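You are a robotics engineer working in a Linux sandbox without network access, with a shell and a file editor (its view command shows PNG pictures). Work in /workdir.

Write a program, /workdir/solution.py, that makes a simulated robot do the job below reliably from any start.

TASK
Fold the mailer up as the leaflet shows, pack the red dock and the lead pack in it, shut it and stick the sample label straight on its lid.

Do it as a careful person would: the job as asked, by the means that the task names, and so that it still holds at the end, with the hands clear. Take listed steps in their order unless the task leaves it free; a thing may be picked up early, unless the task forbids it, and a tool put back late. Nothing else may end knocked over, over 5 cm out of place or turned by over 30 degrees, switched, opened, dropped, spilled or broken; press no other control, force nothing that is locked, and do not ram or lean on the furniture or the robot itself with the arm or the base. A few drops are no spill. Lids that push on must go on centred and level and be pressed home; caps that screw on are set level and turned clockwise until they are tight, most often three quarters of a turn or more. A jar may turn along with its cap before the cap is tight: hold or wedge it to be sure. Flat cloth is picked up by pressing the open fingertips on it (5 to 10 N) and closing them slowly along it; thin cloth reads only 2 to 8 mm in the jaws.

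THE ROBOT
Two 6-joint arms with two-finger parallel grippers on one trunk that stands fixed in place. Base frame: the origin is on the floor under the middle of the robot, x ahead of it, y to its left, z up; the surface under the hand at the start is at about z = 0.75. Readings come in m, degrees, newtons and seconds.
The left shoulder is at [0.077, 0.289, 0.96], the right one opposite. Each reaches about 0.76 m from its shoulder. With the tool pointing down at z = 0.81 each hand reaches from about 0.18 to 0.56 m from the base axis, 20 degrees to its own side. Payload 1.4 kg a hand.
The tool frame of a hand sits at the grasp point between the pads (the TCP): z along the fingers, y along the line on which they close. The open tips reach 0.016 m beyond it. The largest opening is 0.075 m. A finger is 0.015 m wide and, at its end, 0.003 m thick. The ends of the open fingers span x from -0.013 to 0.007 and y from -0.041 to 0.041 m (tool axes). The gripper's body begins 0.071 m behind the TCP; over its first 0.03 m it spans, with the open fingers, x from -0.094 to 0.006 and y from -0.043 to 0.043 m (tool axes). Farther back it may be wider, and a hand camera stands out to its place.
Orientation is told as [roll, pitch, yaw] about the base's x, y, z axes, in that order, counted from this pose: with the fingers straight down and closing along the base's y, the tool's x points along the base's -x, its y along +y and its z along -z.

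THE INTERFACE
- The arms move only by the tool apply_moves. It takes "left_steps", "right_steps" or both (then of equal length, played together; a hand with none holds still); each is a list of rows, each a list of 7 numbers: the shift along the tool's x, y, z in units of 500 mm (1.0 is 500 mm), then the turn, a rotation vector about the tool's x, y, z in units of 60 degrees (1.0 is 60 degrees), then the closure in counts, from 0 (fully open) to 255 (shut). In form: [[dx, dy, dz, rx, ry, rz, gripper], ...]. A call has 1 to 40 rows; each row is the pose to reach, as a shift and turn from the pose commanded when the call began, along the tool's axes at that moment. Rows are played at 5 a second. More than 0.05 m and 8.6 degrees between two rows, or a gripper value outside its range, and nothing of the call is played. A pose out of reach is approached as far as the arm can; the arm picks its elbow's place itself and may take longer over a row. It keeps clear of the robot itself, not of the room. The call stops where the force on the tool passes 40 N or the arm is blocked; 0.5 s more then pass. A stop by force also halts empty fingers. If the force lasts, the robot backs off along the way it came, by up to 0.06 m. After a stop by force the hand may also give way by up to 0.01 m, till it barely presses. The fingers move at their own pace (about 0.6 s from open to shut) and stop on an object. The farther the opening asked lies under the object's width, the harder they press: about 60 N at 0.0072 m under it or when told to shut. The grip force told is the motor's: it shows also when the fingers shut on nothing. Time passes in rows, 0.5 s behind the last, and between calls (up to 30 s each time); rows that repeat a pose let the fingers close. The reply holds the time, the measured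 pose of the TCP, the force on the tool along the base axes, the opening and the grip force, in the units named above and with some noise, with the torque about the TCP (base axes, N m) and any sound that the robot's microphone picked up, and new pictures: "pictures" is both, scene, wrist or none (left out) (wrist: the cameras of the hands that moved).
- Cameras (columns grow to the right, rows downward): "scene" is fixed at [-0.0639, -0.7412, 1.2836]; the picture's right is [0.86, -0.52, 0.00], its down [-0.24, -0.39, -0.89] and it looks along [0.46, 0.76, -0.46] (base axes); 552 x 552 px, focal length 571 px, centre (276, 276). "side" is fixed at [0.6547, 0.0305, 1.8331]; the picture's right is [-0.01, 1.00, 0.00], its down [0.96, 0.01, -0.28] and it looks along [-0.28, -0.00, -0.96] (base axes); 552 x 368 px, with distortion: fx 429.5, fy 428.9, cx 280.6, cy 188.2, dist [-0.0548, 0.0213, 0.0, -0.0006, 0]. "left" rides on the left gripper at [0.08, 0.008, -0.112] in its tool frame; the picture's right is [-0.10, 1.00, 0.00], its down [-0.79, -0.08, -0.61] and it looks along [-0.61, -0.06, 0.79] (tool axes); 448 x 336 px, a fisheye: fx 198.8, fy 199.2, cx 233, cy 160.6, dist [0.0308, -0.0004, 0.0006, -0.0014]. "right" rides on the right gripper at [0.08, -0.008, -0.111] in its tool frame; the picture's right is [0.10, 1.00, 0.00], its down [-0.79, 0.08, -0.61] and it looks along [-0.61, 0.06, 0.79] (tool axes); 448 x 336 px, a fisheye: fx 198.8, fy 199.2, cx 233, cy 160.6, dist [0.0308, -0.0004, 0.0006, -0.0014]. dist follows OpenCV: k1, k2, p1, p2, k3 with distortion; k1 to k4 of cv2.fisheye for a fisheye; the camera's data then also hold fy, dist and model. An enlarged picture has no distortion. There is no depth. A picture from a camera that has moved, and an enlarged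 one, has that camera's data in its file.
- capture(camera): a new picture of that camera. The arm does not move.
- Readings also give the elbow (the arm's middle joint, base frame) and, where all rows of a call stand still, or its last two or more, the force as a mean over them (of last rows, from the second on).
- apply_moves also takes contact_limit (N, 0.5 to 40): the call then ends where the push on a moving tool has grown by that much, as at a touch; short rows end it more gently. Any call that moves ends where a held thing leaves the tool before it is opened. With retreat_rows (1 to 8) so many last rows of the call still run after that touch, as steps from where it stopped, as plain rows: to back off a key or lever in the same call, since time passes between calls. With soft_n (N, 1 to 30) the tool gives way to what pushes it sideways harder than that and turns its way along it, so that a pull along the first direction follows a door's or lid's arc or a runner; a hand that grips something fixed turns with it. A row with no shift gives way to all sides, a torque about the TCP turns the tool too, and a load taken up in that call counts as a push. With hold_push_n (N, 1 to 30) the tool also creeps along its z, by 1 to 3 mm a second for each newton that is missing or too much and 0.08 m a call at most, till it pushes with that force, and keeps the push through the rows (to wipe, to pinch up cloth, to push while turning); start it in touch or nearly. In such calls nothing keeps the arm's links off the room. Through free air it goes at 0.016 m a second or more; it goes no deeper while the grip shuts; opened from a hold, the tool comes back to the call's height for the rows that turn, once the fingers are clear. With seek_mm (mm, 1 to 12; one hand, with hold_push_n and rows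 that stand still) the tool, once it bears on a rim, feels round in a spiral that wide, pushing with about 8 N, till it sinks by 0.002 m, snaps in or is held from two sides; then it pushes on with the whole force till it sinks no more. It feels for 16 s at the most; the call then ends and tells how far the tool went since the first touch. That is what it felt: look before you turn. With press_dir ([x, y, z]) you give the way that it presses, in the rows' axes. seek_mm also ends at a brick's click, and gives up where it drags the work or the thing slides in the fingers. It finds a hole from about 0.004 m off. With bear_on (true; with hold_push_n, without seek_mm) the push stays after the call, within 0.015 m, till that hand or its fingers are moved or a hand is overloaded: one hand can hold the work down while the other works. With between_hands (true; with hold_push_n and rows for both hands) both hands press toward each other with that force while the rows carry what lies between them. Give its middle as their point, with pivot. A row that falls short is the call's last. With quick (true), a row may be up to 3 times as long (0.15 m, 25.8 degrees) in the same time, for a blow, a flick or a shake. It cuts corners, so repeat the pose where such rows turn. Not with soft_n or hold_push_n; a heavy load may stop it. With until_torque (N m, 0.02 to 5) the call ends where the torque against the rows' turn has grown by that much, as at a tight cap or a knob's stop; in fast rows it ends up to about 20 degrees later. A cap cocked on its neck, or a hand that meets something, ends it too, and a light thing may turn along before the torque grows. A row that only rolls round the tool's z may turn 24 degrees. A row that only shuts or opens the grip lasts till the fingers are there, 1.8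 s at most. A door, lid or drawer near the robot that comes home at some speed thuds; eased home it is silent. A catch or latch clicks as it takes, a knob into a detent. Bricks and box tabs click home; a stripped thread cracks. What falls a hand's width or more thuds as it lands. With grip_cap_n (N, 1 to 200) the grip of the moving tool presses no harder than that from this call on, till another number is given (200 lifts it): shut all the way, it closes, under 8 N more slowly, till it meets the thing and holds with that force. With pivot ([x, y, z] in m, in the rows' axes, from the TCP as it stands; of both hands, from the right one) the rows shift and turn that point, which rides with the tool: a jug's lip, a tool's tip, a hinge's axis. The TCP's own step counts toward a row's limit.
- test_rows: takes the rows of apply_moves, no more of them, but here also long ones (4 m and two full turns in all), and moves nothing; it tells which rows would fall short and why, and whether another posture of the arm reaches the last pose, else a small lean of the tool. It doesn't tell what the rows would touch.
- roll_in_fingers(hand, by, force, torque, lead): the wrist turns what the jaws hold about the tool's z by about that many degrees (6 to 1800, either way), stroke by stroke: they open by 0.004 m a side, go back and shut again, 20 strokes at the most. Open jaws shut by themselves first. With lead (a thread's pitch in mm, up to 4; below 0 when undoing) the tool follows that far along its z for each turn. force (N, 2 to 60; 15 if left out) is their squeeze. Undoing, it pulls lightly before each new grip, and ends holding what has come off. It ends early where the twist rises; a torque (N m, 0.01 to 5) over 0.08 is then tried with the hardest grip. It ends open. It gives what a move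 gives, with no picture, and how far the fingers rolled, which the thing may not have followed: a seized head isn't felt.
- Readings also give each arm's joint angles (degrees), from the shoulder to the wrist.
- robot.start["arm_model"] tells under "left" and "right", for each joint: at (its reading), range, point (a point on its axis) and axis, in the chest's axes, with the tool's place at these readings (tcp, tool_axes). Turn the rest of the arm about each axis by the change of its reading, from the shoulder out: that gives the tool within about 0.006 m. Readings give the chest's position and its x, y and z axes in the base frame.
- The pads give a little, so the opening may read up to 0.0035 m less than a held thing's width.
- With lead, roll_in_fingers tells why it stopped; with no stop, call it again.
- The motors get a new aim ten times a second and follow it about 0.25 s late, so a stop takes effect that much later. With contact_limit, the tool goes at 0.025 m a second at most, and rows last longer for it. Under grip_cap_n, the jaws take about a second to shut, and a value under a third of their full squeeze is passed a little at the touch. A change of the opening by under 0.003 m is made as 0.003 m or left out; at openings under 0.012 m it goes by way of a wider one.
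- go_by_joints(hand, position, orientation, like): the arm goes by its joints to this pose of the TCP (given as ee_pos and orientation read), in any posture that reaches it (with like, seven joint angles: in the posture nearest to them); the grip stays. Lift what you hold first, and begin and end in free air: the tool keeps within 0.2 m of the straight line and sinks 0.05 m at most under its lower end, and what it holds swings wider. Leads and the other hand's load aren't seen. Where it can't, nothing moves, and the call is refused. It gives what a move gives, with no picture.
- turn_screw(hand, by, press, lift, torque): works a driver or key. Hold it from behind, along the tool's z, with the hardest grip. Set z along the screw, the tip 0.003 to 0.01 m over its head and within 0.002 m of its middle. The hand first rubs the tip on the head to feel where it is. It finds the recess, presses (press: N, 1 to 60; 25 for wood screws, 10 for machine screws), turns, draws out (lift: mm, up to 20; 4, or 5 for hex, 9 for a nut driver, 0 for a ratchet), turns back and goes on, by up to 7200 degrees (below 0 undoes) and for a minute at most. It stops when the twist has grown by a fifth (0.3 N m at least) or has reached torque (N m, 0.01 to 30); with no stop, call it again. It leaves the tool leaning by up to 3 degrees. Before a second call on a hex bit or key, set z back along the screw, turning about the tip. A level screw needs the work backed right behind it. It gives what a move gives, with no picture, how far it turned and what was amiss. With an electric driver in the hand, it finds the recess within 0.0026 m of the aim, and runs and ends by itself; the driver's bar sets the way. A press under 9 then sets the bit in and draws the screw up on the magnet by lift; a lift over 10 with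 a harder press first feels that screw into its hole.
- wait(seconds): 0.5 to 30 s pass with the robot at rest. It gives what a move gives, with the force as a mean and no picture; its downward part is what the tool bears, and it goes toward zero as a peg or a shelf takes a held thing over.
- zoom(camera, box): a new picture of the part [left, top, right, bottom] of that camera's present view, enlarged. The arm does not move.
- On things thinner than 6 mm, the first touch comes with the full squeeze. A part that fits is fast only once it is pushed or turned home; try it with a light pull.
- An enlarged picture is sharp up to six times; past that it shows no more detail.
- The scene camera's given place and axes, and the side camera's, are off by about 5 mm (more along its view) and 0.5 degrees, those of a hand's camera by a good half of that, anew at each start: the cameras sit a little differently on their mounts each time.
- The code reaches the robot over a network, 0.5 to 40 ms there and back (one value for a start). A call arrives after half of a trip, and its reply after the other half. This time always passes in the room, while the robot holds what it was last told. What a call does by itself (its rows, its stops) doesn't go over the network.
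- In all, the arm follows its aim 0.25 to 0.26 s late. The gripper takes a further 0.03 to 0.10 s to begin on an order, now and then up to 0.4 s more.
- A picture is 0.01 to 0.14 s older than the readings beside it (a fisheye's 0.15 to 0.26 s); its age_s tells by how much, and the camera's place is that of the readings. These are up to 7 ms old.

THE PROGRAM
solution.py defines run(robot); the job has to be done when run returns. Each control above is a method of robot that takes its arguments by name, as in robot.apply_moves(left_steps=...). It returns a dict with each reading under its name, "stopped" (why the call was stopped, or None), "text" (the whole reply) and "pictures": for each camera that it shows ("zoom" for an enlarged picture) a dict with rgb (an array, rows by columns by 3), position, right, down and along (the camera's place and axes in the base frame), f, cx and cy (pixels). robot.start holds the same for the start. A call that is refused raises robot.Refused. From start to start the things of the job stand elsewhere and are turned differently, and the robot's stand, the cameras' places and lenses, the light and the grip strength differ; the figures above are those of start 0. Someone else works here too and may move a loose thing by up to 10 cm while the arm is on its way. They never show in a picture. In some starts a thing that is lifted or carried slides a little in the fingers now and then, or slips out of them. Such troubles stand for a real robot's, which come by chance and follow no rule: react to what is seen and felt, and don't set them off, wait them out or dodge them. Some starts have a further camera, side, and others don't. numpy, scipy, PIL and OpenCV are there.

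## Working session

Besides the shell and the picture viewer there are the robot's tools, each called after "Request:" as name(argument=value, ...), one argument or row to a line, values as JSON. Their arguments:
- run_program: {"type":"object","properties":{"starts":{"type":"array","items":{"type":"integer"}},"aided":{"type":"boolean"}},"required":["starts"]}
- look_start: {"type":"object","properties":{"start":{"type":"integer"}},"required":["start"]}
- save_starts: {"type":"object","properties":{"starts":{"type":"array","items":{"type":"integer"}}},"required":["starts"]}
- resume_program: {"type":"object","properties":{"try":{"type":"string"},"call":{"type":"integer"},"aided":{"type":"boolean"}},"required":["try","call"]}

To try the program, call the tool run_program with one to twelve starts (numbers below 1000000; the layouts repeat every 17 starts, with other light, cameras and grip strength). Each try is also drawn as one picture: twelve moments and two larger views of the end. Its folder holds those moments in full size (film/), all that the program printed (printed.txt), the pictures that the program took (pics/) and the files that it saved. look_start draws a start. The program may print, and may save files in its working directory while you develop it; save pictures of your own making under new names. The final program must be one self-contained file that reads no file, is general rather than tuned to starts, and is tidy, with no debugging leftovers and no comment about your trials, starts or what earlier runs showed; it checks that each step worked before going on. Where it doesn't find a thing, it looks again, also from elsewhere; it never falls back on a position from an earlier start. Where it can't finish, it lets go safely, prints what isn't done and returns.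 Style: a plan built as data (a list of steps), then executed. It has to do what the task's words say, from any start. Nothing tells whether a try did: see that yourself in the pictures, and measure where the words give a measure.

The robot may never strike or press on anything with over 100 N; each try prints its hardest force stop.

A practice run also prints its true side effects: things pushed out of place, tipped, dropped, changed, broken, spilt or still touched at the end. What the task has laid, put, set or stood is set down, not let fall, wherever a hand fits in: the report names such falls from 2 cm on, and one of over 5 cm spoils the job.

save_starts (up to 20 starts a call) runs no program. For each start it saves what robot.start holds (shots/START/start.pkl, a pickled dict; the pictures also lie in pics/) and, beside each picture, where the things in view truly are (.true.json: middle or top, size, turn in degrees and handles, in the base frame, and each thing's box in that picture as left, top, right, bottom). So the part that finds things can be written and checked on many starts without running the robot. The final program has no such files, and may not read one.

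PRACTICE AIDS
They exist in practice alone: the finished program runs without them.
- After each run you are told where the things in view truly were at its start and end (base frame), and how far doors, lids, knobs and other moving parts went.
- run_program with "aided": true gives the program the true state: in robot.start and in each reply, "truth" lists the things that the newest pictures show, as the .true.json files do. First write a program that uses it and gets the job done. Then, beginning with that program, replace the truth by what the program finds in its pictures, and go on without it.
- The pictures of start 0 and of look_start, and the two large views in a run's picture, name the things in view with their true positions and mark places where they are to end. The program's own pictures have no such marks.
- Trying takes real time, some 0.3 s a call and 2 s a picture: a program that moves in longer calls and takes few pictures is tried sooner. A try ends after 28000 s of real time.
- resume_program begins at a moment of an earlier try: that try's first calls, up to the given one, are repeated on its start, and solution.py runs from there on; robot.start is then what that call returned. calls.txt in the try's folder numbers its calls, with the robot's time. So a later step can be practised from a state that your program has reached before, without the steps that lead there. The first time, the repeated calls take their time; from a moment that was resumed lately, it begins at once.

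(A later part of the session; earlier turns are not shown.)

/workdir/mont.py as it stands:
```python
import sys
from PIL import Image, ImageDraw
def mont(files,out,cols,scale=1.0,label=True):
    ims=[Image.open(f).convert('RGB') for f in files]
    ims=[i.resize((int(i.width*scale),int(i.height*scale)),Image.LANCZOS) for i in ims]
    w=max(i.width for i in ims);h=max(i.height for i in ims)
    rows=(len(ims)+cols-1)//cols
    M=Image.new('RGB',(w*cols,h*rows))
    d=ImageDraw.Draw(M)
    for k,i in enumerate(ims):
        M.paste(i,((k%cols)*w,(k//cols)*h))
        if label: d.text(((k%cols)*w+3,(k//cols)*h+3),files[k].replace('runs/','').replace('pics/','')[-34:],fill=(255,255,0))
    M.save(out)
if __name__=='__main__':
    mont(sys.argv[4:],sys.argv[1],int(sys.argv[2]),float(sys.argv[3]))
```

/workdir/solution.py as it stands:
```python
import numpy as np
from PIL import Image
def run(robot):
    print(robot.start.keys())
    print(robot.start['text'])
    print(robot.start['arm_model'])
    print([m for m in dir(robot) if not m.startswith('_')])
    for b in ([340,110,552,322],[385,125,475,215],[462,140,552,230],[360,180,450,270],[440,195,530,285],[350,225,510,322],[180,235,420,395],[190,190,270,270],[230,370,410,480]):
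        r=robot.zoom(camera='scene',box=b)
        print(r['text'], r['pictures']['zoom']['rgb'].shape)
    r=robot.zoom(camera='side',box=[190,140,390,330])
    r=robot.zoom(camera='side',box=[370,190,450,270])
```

View /workdir/v/a.png

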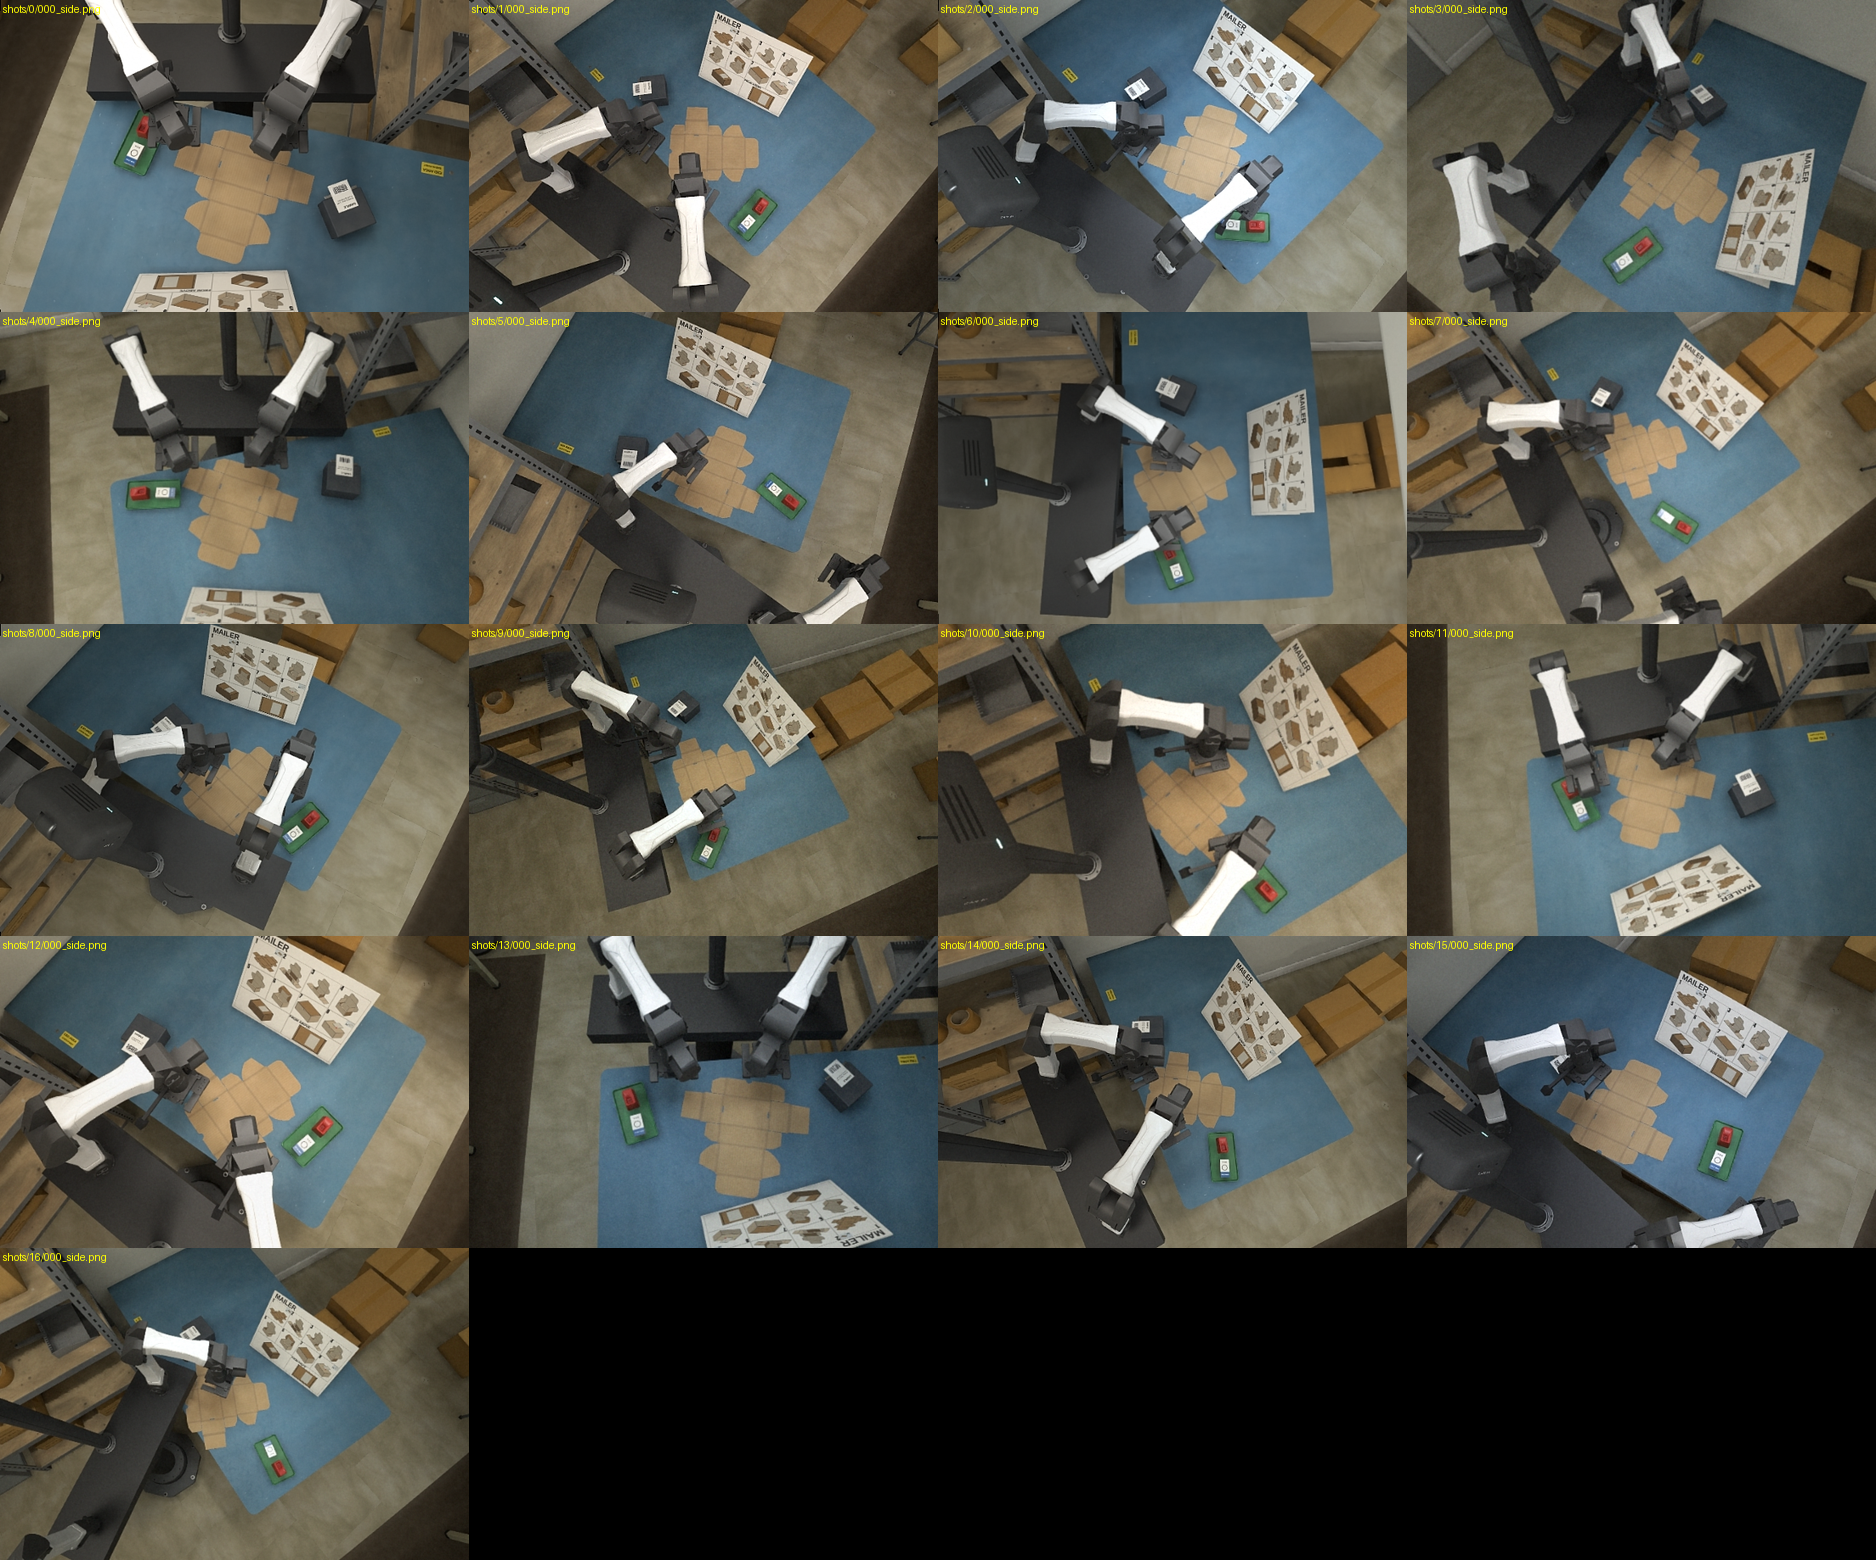

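```bash
cd /workdir; mkdir -p src exp
cat > src/base.py <<'EOF'
import numpy as np
import cv2
from scipy.spatial.transform import Rotation as Rot
np.set_printoptions(precision=4, suppress=True, linewidth=170)
DOWN = np.diag([-1.0, 1.0, -1.0])
def rv(v): return Rot.from_rotvec(v).as_matrix()
def Rx(a): return rv([np.radians(a),0,0])
def Ry(a): return rv([0,np.radians(a),0])
def Rz(a): return rv([0,0,np.radians(a)])
def logR(R): return Rot.from_matrix(R).as_rotvec()
def ori2R(o): return Rot.from_euler('xyz', o, degrees=True).as_matrix() @ DOWN
def R2ori(R): return Rot.from_matrix(R @ DOWN).as_euler('xyz', degrees=True)
def pose(R,p):
    T=np.eye(4);T[:3,:3]=R;T[:3,3]=p;return T
def inv(T):
    return pose(T[:3,:3].T,-T[:3,:3].T@T[:3,3])
def read(r,h): return pose(ori2R(r[h+'_orientation']),r[h+'_ee_pos'])
def interp(A,B,t):
    return pose(A[:3,:3]@rv(t*logR(A[:3,:3].T@B[:3,:3])),A[:3,3]+(B[:3,3]-A[:3,3])*t)
def row(C,T,g):
    D=inv(C)@T
    return list(D[:3,3]/0.5)+list(np.degrees(logR(D[:3,:3]))/60)+[float(g)]
class Simple:
    def __init__(s,robot):
        s.robot=robot; s.r=robot.start
        s.cmd={h:read(s.r,h) for h in('left','right')}
        s.g={'left':0,'right':0}
    def go(s,h,T,g=None,step=0.03,rstep=7,hold=0,**kw):
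        if g is not None: s.g[h]=g
        C=s.cmd[h];D=inv(C)@T
        n=int(max(1,np.ceil(np.linalg.norm(D[:3,3])/step),np.ceil(np.degrees(np.linalg.norm(logR(D[:3,:3])))/rstep)))
        return s.path(h,[interp(C,T,(k+1)/n) for k in range(n)]+[T]*hold,**kw)
    def path(s,h,Ts,**kw):
        while Ts:
            now,Ts=Ts[:40],Ts[40:]
            s.r=s.robot.apply_moves(**{h+'_steps':[row(s.cmd[h],T,s.g[h]) for T in now]},**kw)
            s.cmd[h]=now[-1]
            if s.r['stopped']: print('STOP',s.r['text']); break
        return s.r
EOF
cat > mk.sh <<'EOF'
#!/bin/bash
cd /workdir; cat "$@" > solution.py; python3 -m py_compile solution.py
EOF
chmod +x mk.sh
cat > exp/e1.py <<'EOF'
def run(robot):
    S=Simple(robot)
    r=S.go('right',pose(ori2R([0,0,0]),[0.3,-0.4,0.95]))
    print(r['text']); print(r.keys())
    r=S.go('left',pose(ori2R([0,0,0]),[0.35,0.05,0.85]),pictures='both')
    print(r['text'])
    def zoom(c,p,rad):
        P=robot.start['pictures'][c]
        d=np.array(p)-P['position'];z=d@P['along']
        u=P['cx']+P['f']*(d@P['right'])/z;v=P['cy']+P['f']*(d@P['down'])/z;k=P['f']*rad/z
        robot.zoom(camera=c,box=[int(u-k),int(v-k),int(u+k),int(v+k)])
    for yaw,g in ((0,0),(0,255),(90,0),(90,255),(-90,128),(-45,255)):
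        r=S.go('left',pose(ori2R([0,0,yaw]),[0.4,0.05,0.82]),g=g,hold=4)
        print(yaw,r['left_ee_pos'],r['left_orientation'],r['left_contact_force'],r['left_joint angles'],r['left_gripper_width'])
        zoom('scene',[0.4,0.05,0.88],0.11)
    robot.capture(camera='left')
    r=robot.zoom(camera='left',box=[150,100,310,260])
    print({k:v for k,v in r['pictures']['zoom'].items() if k!='rgb'},r['text'])
    r=S.go('left',pose(ori2R([0,0,0]),[0.4,0.05,0.80]),hold=2)
    r=S.go('left',pose(ori2R([0,0,0]),[0.4,0.05,0.74]),contact_limit=5)
    print(r['text'])
    r=robot.wait(seconds=1);print(r['text'])
    print(robot.test_rows(left_steps=[[0,0,-0.1,0,0,0,0],[-1,0,-0.1,0,0,0,0]]))
EOF
./mk.sh src/base.py exp/e1.py
```

```text
(no output)
```

Request:
run_program(
  starts=[3],
  aided=true,
)

```text
start 3: the program ran to its end; ended at 29 s after 20 calls; force stops 0; side effects: sample box is still touched; picture: runs/003_start3/film.png
truly, at the start (base frame, m): mailer middle [0.385, 0.051, 0.751], turned -93.0 degrees; red dock middle [0.487, -0.235, 0.778], turned 164.0 degrees; mailer inside top [0.389, 0.05, 0.752], turned -93.0 degrees; lead pack middle [0.457, -0.323, 0.764], turned 158.0 degrees; sample label middle [0.351, 0.412, 0.825], turned -112.0 degrees; mailer left front ear middle [0.31, 0.156, 0.751], turned to -0.0 degrees (shut 90.0, open 0.0); mailer front wall middle [0.303, 0.055, 0.751], turned to 0.0 degrees (shut 90.0, open 0.0); mailer left outer wall middle [0.391, 0.163, 0.751], turned to -0.0 degrees (shut 90.0, open 0.0); mailer left wall top middle [0.393, 0.198, 0.751], turned to -0.0 degrees (shut 90.0, open 0.0); mailer left inner wall middle [0.395, 0.231, 0.751], turned to -0.0 degrees (shut 90.0, open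 0.0); mailer right front ear middle [0.298, -0.046, 0.751], turned to -0.0 degrees (shut 90.0, open 0.0); mailer left back ear middle [0.472, 0.147, 0.751], turned to 0.0 degrees (shut 90.0, open 0.0); mailer back wall middle [0.468, 0.046, 0.751], turned to -0.0 degrees (shut 90.0, open 0.0); mailer right outer wall middle [0.379, -0.062, 0.751], turned to -0.0 degrees (shut 90.0, open 0.0); mailer right wall top middle [0.377, -0.097, 0.751], turned to -0.0 degrees (shut 90.0, open 0.0); mailer right back ear middle [0.461, -0.055, 0.751], turned to 0.0 degrees (shut 90.0, open 0.0)
truly, at the end (base frame, m): mailer middle [0.385, 0.051, 0.751], turned -93.0 degrees; red dock middle [0.487, -0.235, 0.778], turned 164.0 degrees; mailer inside top [0.389, 0.05, 0.752], turned -93.0 degrees; lead pack middle [0.457, -0.323, 0.764], turned 158.0 degrees; sample label middle [0.351, 0.412, 0.825], turned -112.0 degrees; mailer back wall middle [0.468, 0.046, 0.751], turned to 0.0 degrees (shut 90.0, open 0.0); mailer front wall middle [0.303, 0.055, 0.751], turned to 0.0 degrees (shut 90.0, open 0.0); mailer right outer wall middle [0.379, -0.062, 0.751], turned to 0.0 degrees (shut 90.0, open 0.0); mailer right back ear middle [0.461, -0.055, 0.751], turned to 0.0 degrees (shut 90.0, open 0.0); mailer left outer wall middle [0.391, 0.163, 0.751], turned to -0.0 degrees (shut 90.0, open 0.0); mailer left back ear middle [0.472, 0.147, 0.751], turned to 0.0 degrees (shut 90.0, open 0.0); mailer right front ear middle [0.298, -0.046, 0.751], turned to -0.0 degrees (shut 90.0, open 0.0); mailer right wall top middle [0.377, -0.097, 0.751], turned to -0.0 degrees (shut 90.0, open 0.0); mailer left front ear middle [0.31, 0.156, 0.751], turned to -0.0 degrees (shut 90.0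, open 0.0); mailer lid middle [0.55, 0.041, 0.751], turned to -0.0 degrees (shut 90.0, open 0.0); mailer left wall top middle [0.393, 0.198, 0.751], turned to 0.0 degrees (shut 90.0, open 0.0)
truly, parts that move: mailer left front ear turns from 90 (shut) to 0 (open) degrees: -0 at the start, -0 to -0 on the way, -0 at the end; mailer front wall turns from 90 (shut) to 0 (open) degrees: 0 at the start, 0 to 0 on the way, 0 at the end; mailer left outer wall turns from 90 (shut) to 0 (open) degrees: -0 at the start, -0 to -0 on the way, -0 at the end; mailer left wall top turns from 90 (shut) to 0 (open) degrees: -0 at the start, -0 to -0 on the way, 0 at the end; mailer left inner wall turns from 90 (shut) to 0 (open) degrees: -0 at the start, -0 to -0 on the way, -0 at the end; mailer right front ear turns from 90 (shut) to 0 (open) degrees: -0 at the start, -0 to -0 on the way, -0 at the end; mailer left back ear turns from 90 (shut) to 0 (open) degrees: 0 at the start, 0 to 0 on the way, 0 at the end; mailer back wall turns from 90 (shut) to 0 (open) degrees: -0 at the start, -0 to -0 on the way, 0 at the end
05, 0.752], 'size': [0.122, 0.076], 'yaw': -93.0}, {'name': 'lead pack', 'centre': [0.457, -0.323, 0.764], 'size': [0.036, 0.07, 0.02], 'yaw': 158.0, 'tilt': 0, 'foot_top_z': [0.754, 0.774]}, {'name': 'sample label', 'centre': [0.351, 0.412, 0.825], 'size': [0.06, 0.08, 0.0], 'yaw': -112.0, 'tilt': 0, 'foot_top_z': [0.824, 0.826]}, {'name': 'mailer back wall', 'centre': [0.468, 0.046, 0.751], 'moves': 'turns', 'axis': [-0.06, -1.0, 0.0], 'pivot': [0.436, 0.048, 0.751], 'now': 0.0, 'shut_open': [90.0, 0.0]}, {'name': 'mailer front wall', 'centre': [0.303, 0.055, 0.751], 'moves': 'turns', 'axis': [0.06, 1.0, 0.0], 'pivot': [0.334, 0.053, 0.751], 'now': 0.0, 'shut_open':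 [90.0, 0.0]}, {'name': 'mailer right outer wall', 'centre': [0.379, -0.062, 0.751], 'moves': 'turns', 'axis': [-1.0, 0.06, 0.0], 'pivot': [0.381, -0.03, 0.751], 'now': 0.0, 'shut_open': [90.0, 0.0]}, {'name': 'mailer right back ear', 'centre': [0.461, -0.055, 0.751], 'handles': [[0.456, -0.071, 0.751]], 'moves': 'turns', 'axis': [-1.0, 0.06, 0.0], 'pivot': [0.464, -0.032, 0.751], 'now': 0.0, 'shut_open': [90.0, 0.0]}, {'name': 'mailer left outer wall', 'centre': [0.391, 0.163, 0.751], 'moves': 'turns', 'axis': [1.0, -0.06, 0.0], 'pivot': [0.39, 0.131, 0.751], 'now': -0.0, 'shut_open': [90.0, 0.0]}, {'name': 'mailer left back ear', 'centre': [0.472, 0.147, 0.751], 'handles': [[0.469, 0.163, 0.751]], 'moves': 'turns', 'axis': [1.0, -0.06, 0.0], 'pivot': [0.473, 0.124, 0.751], 'now': 0.0, 'shut_open': [90.0, 0.0]}, {'name': 'mailer right front ear', 'centre': [0.298, -0.046, 0.751], 'handles': [[0.301, -0.062, 0.751]], 'moves': 'turns', 'axis': [-1.0, 0.06, 0.0], 'pivot': [0.297, -0.023, 0.751], 'now': -0.0, 'shut_open': [90.0, 0.0]}, {'name': 'mailer right wall top', 'centre': [0.377, -0.097, 0.751], 'moves': 'turns', 'axis': [-1.0, 0.06, 0.0], 'pivot': [0.377, -0.094, 0.751], 'now': -0.0, 'shut_open': [90.0, 0.0]}, {'name': 'mailer left front ear', 'centre': [0.31, 0.156, 0.751], 'handles': [[0.314, 0.172, 0.751]], 'moves': 'turns', 'axis': [1.0, -0.06, 0.0], 'pivot': [0.306, 0.134, 0.751], 'now': -0.0, 'shut_open': [90.0, 0.0]}, {'name': 'mailer lid', 'centre': [0.55, 0.041, 0.751], 'moves': 'turns', 'axis': [-0.06, -1.0, 0.0], 'pivot': [0.5, 0.044, 0.751], 'now': -0.0, 'shut_open': [90.0, 0.0]}, {'name': 'mailer left wall top', 'centre': [0.393, 0.198, 0.751], 'moves': 'turns', 'axis': [1.0, -0.06, 0.0], 'pivot': [0.393, 0.195, 0.751], 'now': 0.0, 'shut_open': [90.0, 0.0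]}], 'pictures': {}}
```

```bash
cd /workdir; cut -c1-900 runs/003_start3/printed.txt; ls runs/003_start3/pics; cat runs/003_start3/calls.txt | cut -c1-200 | head -8; python3 mont.py v/a.png 3 1 runs/003_start3/pics/*zoom.png runs/003_start3/pics/0[0-9][1-9]_left.png
```

```text
t: 1.4
left_ee_pos: [0.31, 0.1156, 0.9652]
left_orientation: [-0.5, 0.4, -0.8]
left_contact_force: [0.2, -0.2, 0.3]
left_torque: [0.01, -0.02, -0.03]
left_gripper_width: 0.0751
left_gripper_force: 0.0
left_joint angles: [31.9, 16.6, 0.0, 88.9, 74.5, 89.4, 31.1]
left_elbow: [0.141, 0.2499, 1.2129]
right_ee_pos: [0.298, -0.4014, 0.9552]
right_orientation: [0.2, 0.3, 0.8]
right_contact_force: [0.9, -0.3, 0.9]
right_torque: [0.0, 0.05, 0.06]
right_gripper_width: 0.0751
right_gripper_force: 0.2
right_joint angles: [-19.7, 6.5, 0.0, 103.4, 70.4, 89.9, -20.5]
right_elbow: [0.1071, -0.3169, 1.2219]
right joints allow a turn about the tool's z of: [140.0, -100.0]
chest position: [0.0001, -0.0001, 0.96]
chest axes: [[1.0, 0.0, 0.0], [0.0, 1.0, 0.0], [0.0, 0.0, 1.0]]
dict_keys(['stopped', 'text', 't', 'left_ee_pos', 'left_orientation', 'left_contact_force', 'left_torque', 'left_gripper_width', 'left_gripper_force', 'left_joint angles', 'left_elbow', 'right_ee_pos', 'right_orientation', 'right_contact_force', 'right_torque', 'right_gripper_width', 'right_gripper_force', 'right_joint angles', 'right_elbow', "right joints allow a turn about the tool's z of", 'chest position', 'chest axes', 'truth', 'pictures'])
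t: 2.9
left_ee_pos: [0.3441, 0.0551, 0.8522]
left_orientation: [0.1, 1.1, -0.7]
left_contact_force: [-2.5, 3.2, -0.7]
left_torque: [0.02, 0.06, 0.0]
left_gripper_width: 0.0751
left_gripper_force: 0.0
left_joint angles: [36.6, 36.0, 0.0, 86.7, 58.2, 89.4, 35.9]
left_elbow: [0.2009, 0.1961, 1.174]
right_ee_pos: [0.301, -0.4017, 0.9543]
right_orientation: [-0.1, -0.5, 0.1]
right_contact_force: [0.2, -0.5, 0.7]
right_torque: [-0.01, -0.01, 0.02]
right_gripper_width: 0.0751
right_gripper_force: 0.1
right_joint angles: [-19.6, 6.5, 0.0, 103.4, 69.6, 89.9, -19.8]
right_elbow: [0.1071, -0.3169, 1.2219]
left joints allow a turn about the tool's z of: [160.0, -80.0]
chest position: [0.0001, -0.0001, 0.96]
chest axes: [[1.0, 0.0, 0.0], [0.0, 1.0, 0.0], [0.0, 0.0, 1.0]]
0 [0.3983, 0.0495, 0.8233] [-0.7, -0.2, 0.3] [-3.8, 2.1, 0.2] [33.1, 47.2, 0.0, 73.9, 58.3, 89.6, 33.4] 0.0751
0 [0.3983, 0.0497, 0.8238] [-0.7, -0.2, 0.3] [-3.5, 2.3, 0.4] [33.0, 47.2, 0.0, 73.8, 58.5, 89.5, 33.3] 0.0
90 [0.3972, 0.0515, 0.8118] [1.5, -0.3, 85.5] [3.4, -2.1, -0.8] [30.8, 37.3, 0.0, 94.2, 49.9, 89.6, 116.3] 0.0747
90 [0.398, 0.0512, 0.8119] [1.1, -0.2, 86.2] [3.5, -1.8, -0.8] [30.9, 37.2, 0.0, 94.6, 49.3, 89.6, 117.1] 0.0
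-90 [0.3987, 0.0534, 0.8097] [-1.3, 0.6, -92.3] [4.3, -3.1, -1.6] [40.6, 47.6, 0.0, 76.7, 57.2, 89.7, -51.6] 0.037
-45 [0.4004, 0.0489, 0.8252] [-0.2, -0.9, -49.1] [-1.7, 1.7, 0.7] [37.5, 49.0, 0.0, 70.2, 60.0, 89.7, -11.6] 0.0
{'position': array([0.3527, 0.1171, 0.9356]), 'right': array([ 0.8166,  0.5772, -0.0012]), 'down': array([ 0.4514, -0.6373,  0.6245]), 'along': array([ 0.3597, -0.5105, -0.7811]), 'f': 486.1, 'cx': 233.2, 'cy': 164.8, 'age_s': 0.223} 2.45 times; it has an f, cx and cy of its own
STOP t: 27.2
left_ee_pos: [0.4035, 0.0456, 0.7687]
left_orientation: [-1.1, -1.1, -4.1]
left_contact_force: [-0.1, 0.0, 3.0]
left_torque: [-0.02, -0.02, 0.0]
left_gripper_width: 0.0
left_gripper_force: 40.6
left_joint angles: [33.5, 53.2, 0.0, 76.1, 49.3, 89.6, 29.3]
left_elbow: [0.2531, 0.1721, 1.1181]
right_ee_pos: [0.3009, -0.4021, 0.9544]
right_orientation: [-0.1, -0.5, 0.1]
right_contact_force: [0.6, -0.8, -0.2]
right_torque: [-0.02, -0.01, -0.01]
right_gripper_width: 0.0751
right_gripper_force: 0.1
right_joint angles: [-19.7, 6.5, 0.0, 103.4, 69.6, 89.9, -19.8]
right_elbow: [0.1071, -0.3169, 1.2219]
left joints allow a turn about the tool's z of: [150.0, -90.0]
chest position: [0.0001, -0.0001, 0.96]
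chest axes: [[1.0, 0.0, 0.0], [0.0, 1.0, 0.0], [0.0, 0.0, 1.0]]
stopped in row 3 (left hand): the force on the tool changed by as much as was asked; the commanded pose now lies on the row's line, as far along as the tool got
t: 27.2
left_ee_pos: [0.4035, 0.0456, 0.7687]
left_orientation: [-1.1, -1.1, -4.1]
left_contact_force: [-0.1, 0.0, 3.0]
left_torque: [-0.02, -0.02, 0.0]
left_gripper_width: 0.0
left_gripper_force: 40.6
left_joint angles: [33.5, 53.2, 0.0, 76.1, 49.3, 89.6, 29.3]
left_elbow: [0.2531, 0.1721, 1.1181]
right_ee_pos: [0.3009, -0.4021, 0.9544]
right_orientation: [-0.1, -0.5, 0.1]
right_contact_force: [0.6, -0.8, -0.2]
right_torque: [-0.02, -0.01, -0.01]
right_gripper_width: 0.0751
right_gripper_force: 0.1
right_joint angles: [-19.7, 6.5, 0.0, 103.4, 69.6, 89.9, -19.8]
right_elbow: [0.1071, -0.3169, 1.2219]
left joints allow a turn about the tool's z of: [150.0, -90.0]
chest position: [0.0001, -0.0001, 0.96]
chest axes: [[1.0, 0.0, 0.0], [0.0, 1.0, 0.0], [0.0, 0.0, 1.0]]
stopped in row 3 (left hand): the force on the tool changed by as much as was asked; the commanded pose now lies on the row's line, as far along as the tool got
t: 28.7
left_ee_pos: [0.4035, 0.0456, 0.7687]
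left_orientation: [-1.1, -1.1, -4.1]
left_contact_force: [0.5, 0.1, 2.2]
left_mean force: [-0.22, -0.08, 2.56]
left_torque: [0.01, -0.04, 0.03]
left_gripper_width: 0.0
left_gripper_force: 40.6
left_joint angles: [33.5, 53.2, 0.0, 76.1, 49.3, 89.6, 29.3]
left_elbow: [0.2531, 0.1721, 1.1181]
right_ee_pos: [0.3009, -0.4021, 0.9544]
right_orientation: [-0.1, -0.5, 0.1]
right_contact_force: [0.2, -0.2, -0.4]
right_mean force: [-0.1, 0.01, -0.02]
right_torque: [-0.01, 0.02, 0.02]
right_gripper_width: 0.0751
right_gripper_force: 0.0
right_joint angles: [-19.7, 6.5, 0.0, 103.4, 69.6, 89.9, -19.8]
right_elbow: [0.1071, -0.3169, 1.2219]
chest position: [0.0001, -0.0001, 0.96]
chest axes: [[1.0, 0.0, 0.0], [0.0, 1.0, 0.0], [0.0, 0.0, 1.0]]
{'stopped': None, 'text': 'left hand would fall short: row 2 (row 2: joint 4 at its end (1 is at the shoulder); short by 0.422 m and 0.0 degrees; no clear posture reaches the last pose from here)', 'left hand would fall short': 'row 2 (row 2: joint 4 at its end (1 is at the shoulder); short by 0.422 m and 0.0 degrees; no clear posture reaches the last pose from here)', 'truth': [{'name': 'mailer', 'centre': [0.385, 0.051, 0.751], 'size': [0.161, 0.102, 0.002], 'yaw': -93.0, 'tilt': 0, 'foot_top_z': [0.75, 0.752]}, {'name': 'red dock', 'centre': [0.487, -0.235, 0.778], 'size': [0.044, 0.066, 0.048], 'yaw': 164.0, 'tilt': 0, 'foot_top_z': [0.754, 0.802]}, {'name': 'mailer inside', 'top': [0.389, 0.05, 0.752], 'size': [0.122, 0.076], 'yaw': -93.0}, {'name': 'lead pack', 'centre': [0.457, -0.323, 0.764], 'size': [0.036, 0.07, 0.02], 'yaw': 158.0, 'tilt': 0, 'foot_top_z': [0.754, 0.774]}, {'n
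000_left.json
000_left.png
000_right.json
000_right.png
000_scene.json
000_scene.png
000_side.json
000_side.png
002_left.json
002_left.png
002_scene.json
002_scene.png
004_zoom.json
004_zoom.png
006_zoom.json
006_zoom.png
009_zoom.json
009_zoom.png
011_zoom.json
011_zoom.png
014_zoom.json
014_zoom.png
016_zoom.json
016_zoom.png
017_left.json
017_left.png
018_zoom.json
018_zoom.png
1 1.4 s apply_moves
2 2.9 s apply_moves
3 4.6 s apply_moves
4 4.7 s zoom
5 6.6 s apply_moves
6 6.6 s zoom
7 10.2 s apply_moves
8 10.2 s zoom
```

View /workdir/v/a.png

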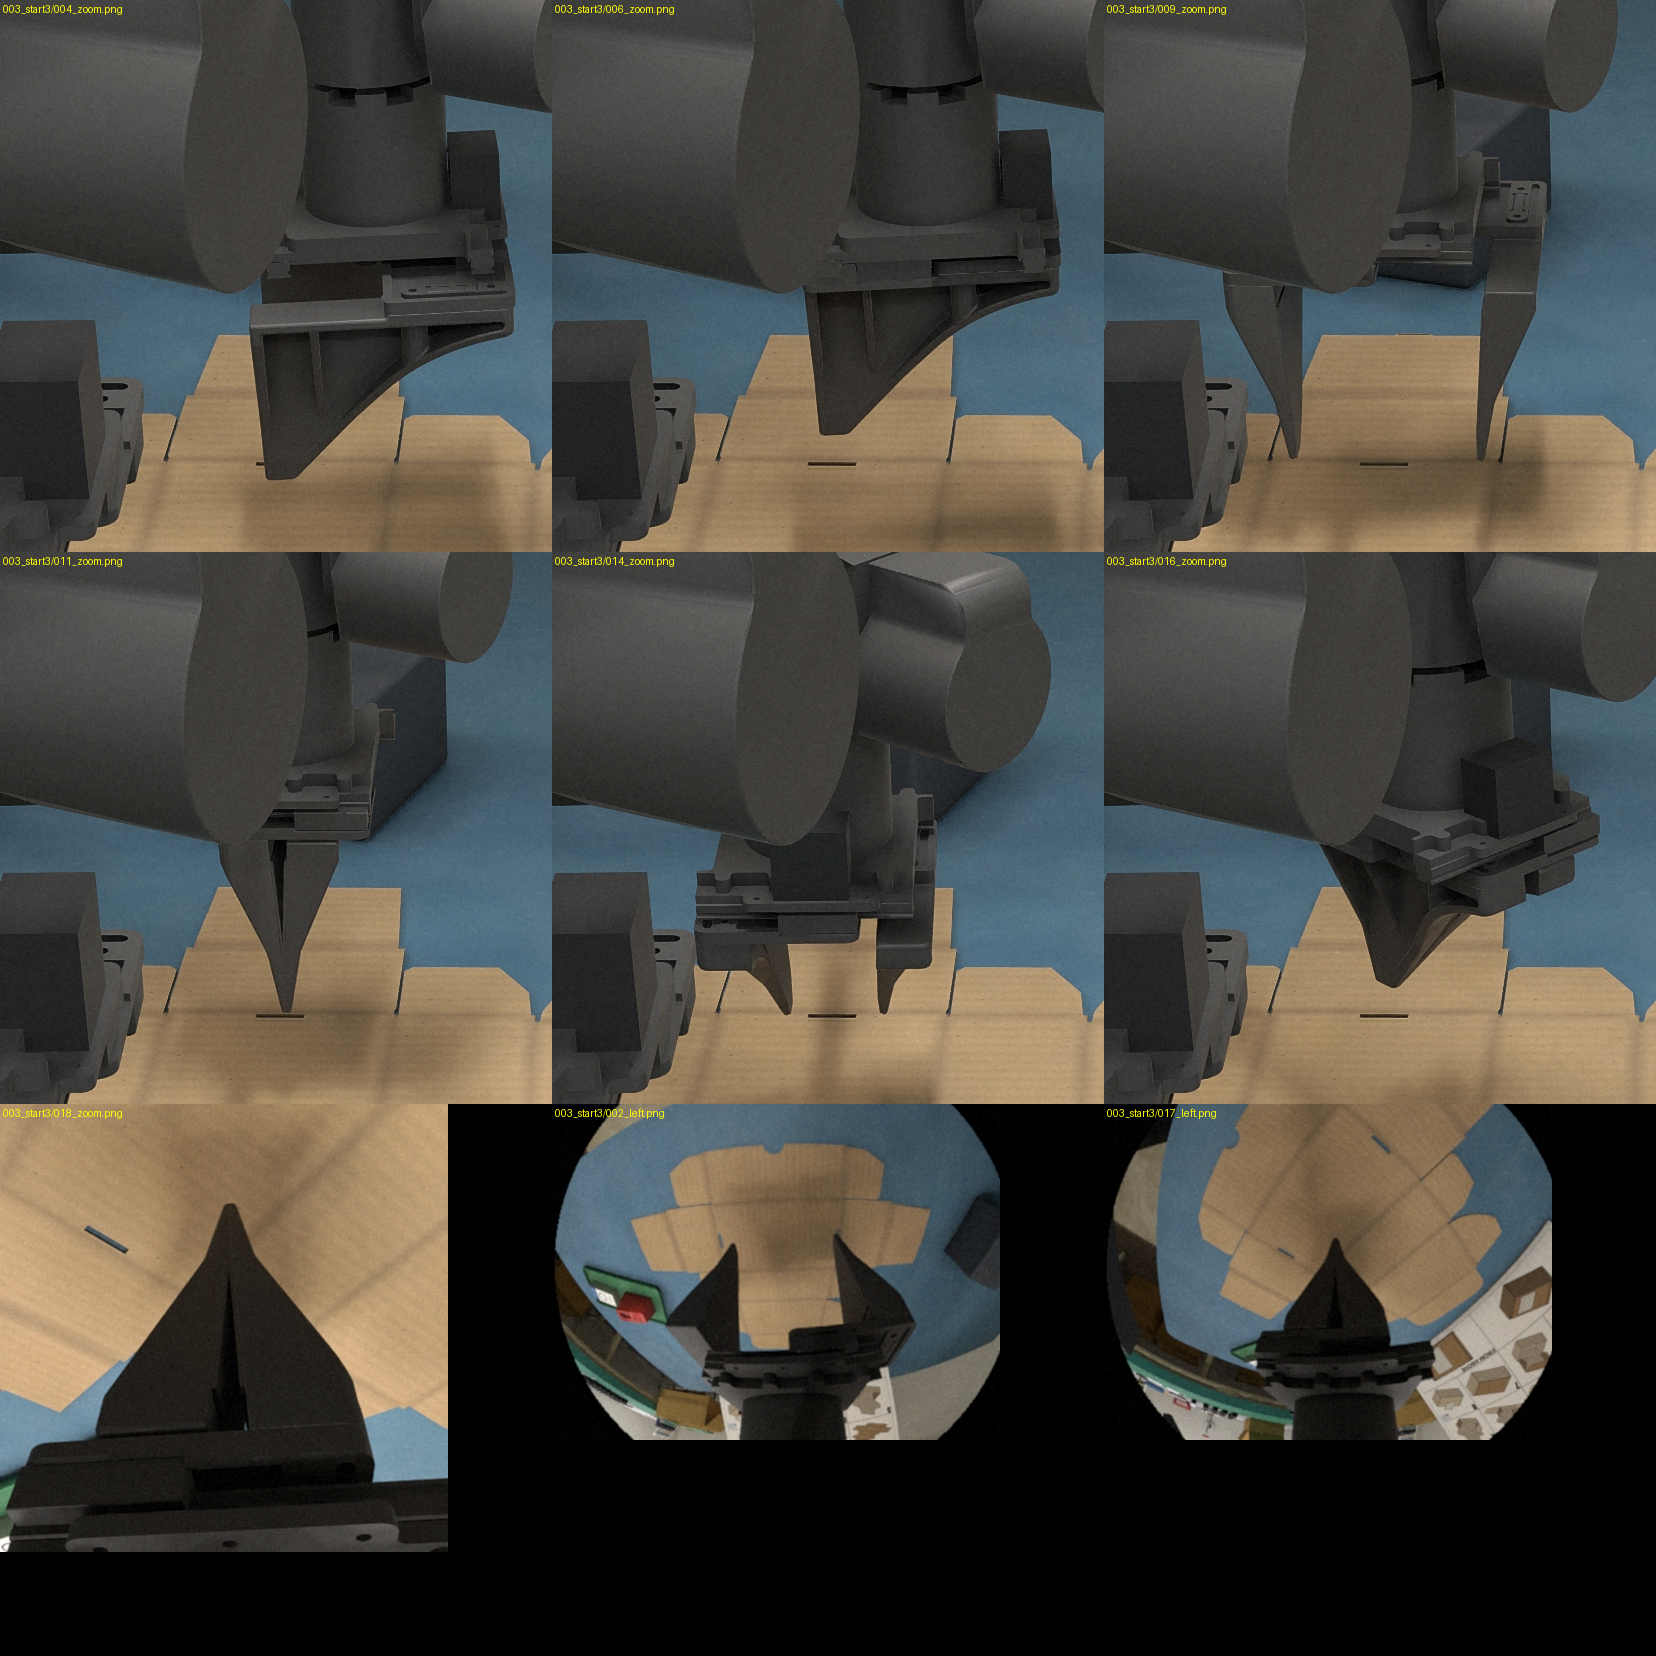

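```bash
cd /workdir; cat > exp/e2.py <<'EOF'
import pickle
def run(robot):
    S=Simple(robot)
    log=[]
    def keep(tag,r):
        log.append((tag,{k:v for k,v in r.items() if k!='text'},{h:S.cmd[h].copy() for h in S.cmd}))
    keep('start',robot.start)
    S.go('right',pose(ori2R([0,0,-30]),[0.28,-0.42,0.98]))
    S.go('left',pose(ori2R([0,0,30]),[0.28,0.42,0.98]))
    M=[t for t in robot.start['truth'] if t['name']=='mailer'][0]
    c=np.array(M['centre']);R=Rz(M['yaw']+90)
    def zoom(cn,p,rad):
        P=robot.start['pictures'][cn]
        d=np.array(p)-P['position'];z=d@P['along']
        u=P['cx']+P['f']*(d@P['right'])/z;v=P['cy']+P['f']*(d@P['down'])/z;k=P['f']*rad/z
        keep('zoom',robot.zoom(camera=cn,box=[int(u-k*1.5),int(v-k),int(u+k*1.5),int(v+k)]))
    zoom('side',c+R@[0.08,0,0],0.23)
    for x,y in((-0.03,0.09),(-0.03,-0.09),(0.17,0)):
        zoom('side',c+R@[x,y,0],0.125)
    rng=np.random.default_rng(1)
    for h,sg in(('left',1),('right',-1)):
        for k in range(22):
            p=c+R@[rng.uniform(-0.08,0.12),sg*rng.uniform(-0.05,0.18),rng.uniform(0.06,0.15)]
            o=[-sg*rng.uniform(-10,45),rng.uniform(-35,10),-sg*rng.uniform(-40,80)]
            S.go(h,pose(ori2R(o),p),g=255 if k%2 else 0,hold=3)
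            keep(h,robot.capture(camera=h))
        S.go(h,pose(ori2R([0,0,30*sg]),[0.28,0.42*sg,0.98]))
    pickle.dump(log,open('log.pkl','wb'))
EOF
./mk.sh src/base.py exp/e2.py
```

```text
(no output)
```

Request:
run_program(
  starts=[0],
  aided=true,
)

```text
start 0: the program ran to its end; ended at 130 s after 96 calls; force stops 0; side effects: none; picture: runs/004_start0/film.png
truly, at the start (base frame, m): mailer middle [0.377, 0.041, 0.751], turned -106.0 degrees; red dock middle [0.244, -0.265, 0.778], turned -106.0 degrees; mailer inside top [0.381, 0.04, 0.752], turned -106.0 degrees; lead pack middle [0.332, -0.296, 0.764], turned -112.0 degrees; sample label middle [0.466, 0.32, 0.825], turned -70.0 degrees; mailer right inner wall middle [0.327, -0.133, 0.751], turned to -0.0 degrees (shut 90.0, open 0.0); mailer right wall top middle [0.336, -0.1, 0.751], turned to -0.0 degrees (shut 90.0, open 0.0); mailer right outer wall middle [0.346, -0.067, 0.751], turned to -0.0 degrees (shut 90.0, open 0.0); mailer right front ear middle [0.271, -0.033, 0.751], turned to -0.0 degrees (shut 90.0, open 0.0); mailer left front ear middle [0.326, 0.161, 0.751], turned to -0.0 degrees (shut 90.0, open 0.0); mailer front wall middle [0.297, 0.064, 0.751], turned to 0.0 degrees (shut 90.0, open 0.0); mailer right back ear middle [0.427, -0.078, 0.751], turned to 0.0 degrees (shut 90.0, open 0.0); mailer left outer wall middle [0.407, 0.15, 0.751], turned to -0.0 degrees (shut 90.0, open 0.0); sample tray middle [0.286, -0.28, 0.756], turned -109.0 degrees; mailer left wall top middle [0.417, 0.183, 0.751], turned to -0.0 degrees (shut 90.0, open 0.0); mailer left inner wall middle [0.426, 0.215, 0.751], turned to -0.0 degrees (shut 90.0, open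 0.0)
truly, at the end (base frame, m): mailer middle [0.377, 0.041, 0.751], turned -106.0 degrees; red dock middle [0.244, -0.265, 0.778], turned -106.0 degrees; mailer inside top [0.381, 0.04, 0.752], turned -106.0 degrees; lead pack middle [0.332, -0.296, 0.764], turned -112.0 degrees; sample label middle [0.466, 0.32, 0.825], turned -70.0 degrees; label feeder middle [0.506, 0.335, 0.787], turned -70.0 degrees; sample tray middle [0.286, -0.28, 0.756], turned -109.0 degrees; mailer left inner wall middle [0.426, 0.215, 0.751], turned to -0.0 degrees (shut 90.0, open 0.0); mailer left front ear middle [0.326, 0.161, 0.751], turned to -0.0 degrees (shut 90.0, open 0.0); mailer left wall top middle [0.417, 0.183, 0.751], turned to -0.0 degrees (shut 90.0, open 0.0); mailer left outer wall middle [0.407, 0.15, 0.751], turned to -0.0 degrees (shut 90.0, open 0.0); dustpan middle [0.029, 0.789, 0.88], turned -12.0 degrees; mailer right inner wall middle [0.327, -0.133, 0.751], turned to -0.0 degrees (shut 90.0, open 0.0); mailer left back ear middle [0.482, 0.116, 0.751], turned to 0.0 degrees (shut 90.0, open 0.0); mailer front wall middle [0.297, 0.064, 0.751], turned to 0.0 degrees (shut 90.0, open 0.0); mailer right wall top middle [0.336, -0.1, 0.751], turned to -0.0 degrees (shut 90.0, open 0.0)
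truly, parts that move: mailer right inner wall turns from 90 (shut) to 0 (open) degrees: -0 at the start, -0 to -0 on the way, -0 at the end; mailer right wall top turns from 90 (shut) to 0 (open) degrees: -0 at the start, -0 to -0 on the way, -0 at the end; mailer right outer wall turns from 90 (shut) to 0 (open) degrees: -0 at the start, -0 to -0 on the way, -0 at the end; mailer right front ear turns from 90 (shut) to 0 (open) degrees: -0 at the start, -0 to -0 on the way, -0 at the end; mailer left front ear turns from 90 (shut) to 0 (open) degrees: -0 at the start, -0 to -0 on the way, -0 at the end; mailer front wall turns from 90 (shut) to 0 (open) degrees: 0 at the start, 0 to 0 on the way, 0 at the end; mailer right back ear turns from 90 (shut) to 0 (open) degrees: 0 at the start, 0 to 0 on the way, 0 at the end; mailer left outer wall turns from 90 (shut) to 0 (open) degrees: -0 at the start, -0 to -0 on the way, -0 at the end
```

```bash
cd /workdir; ls runs/004_start0; python3 mont.py v/a.png 2 1.5 runs/004_start0/pics/*zoom.png
```

```text
calls.txt
film
film.png
log.pkl
pics
printed.txt
solution.py
```

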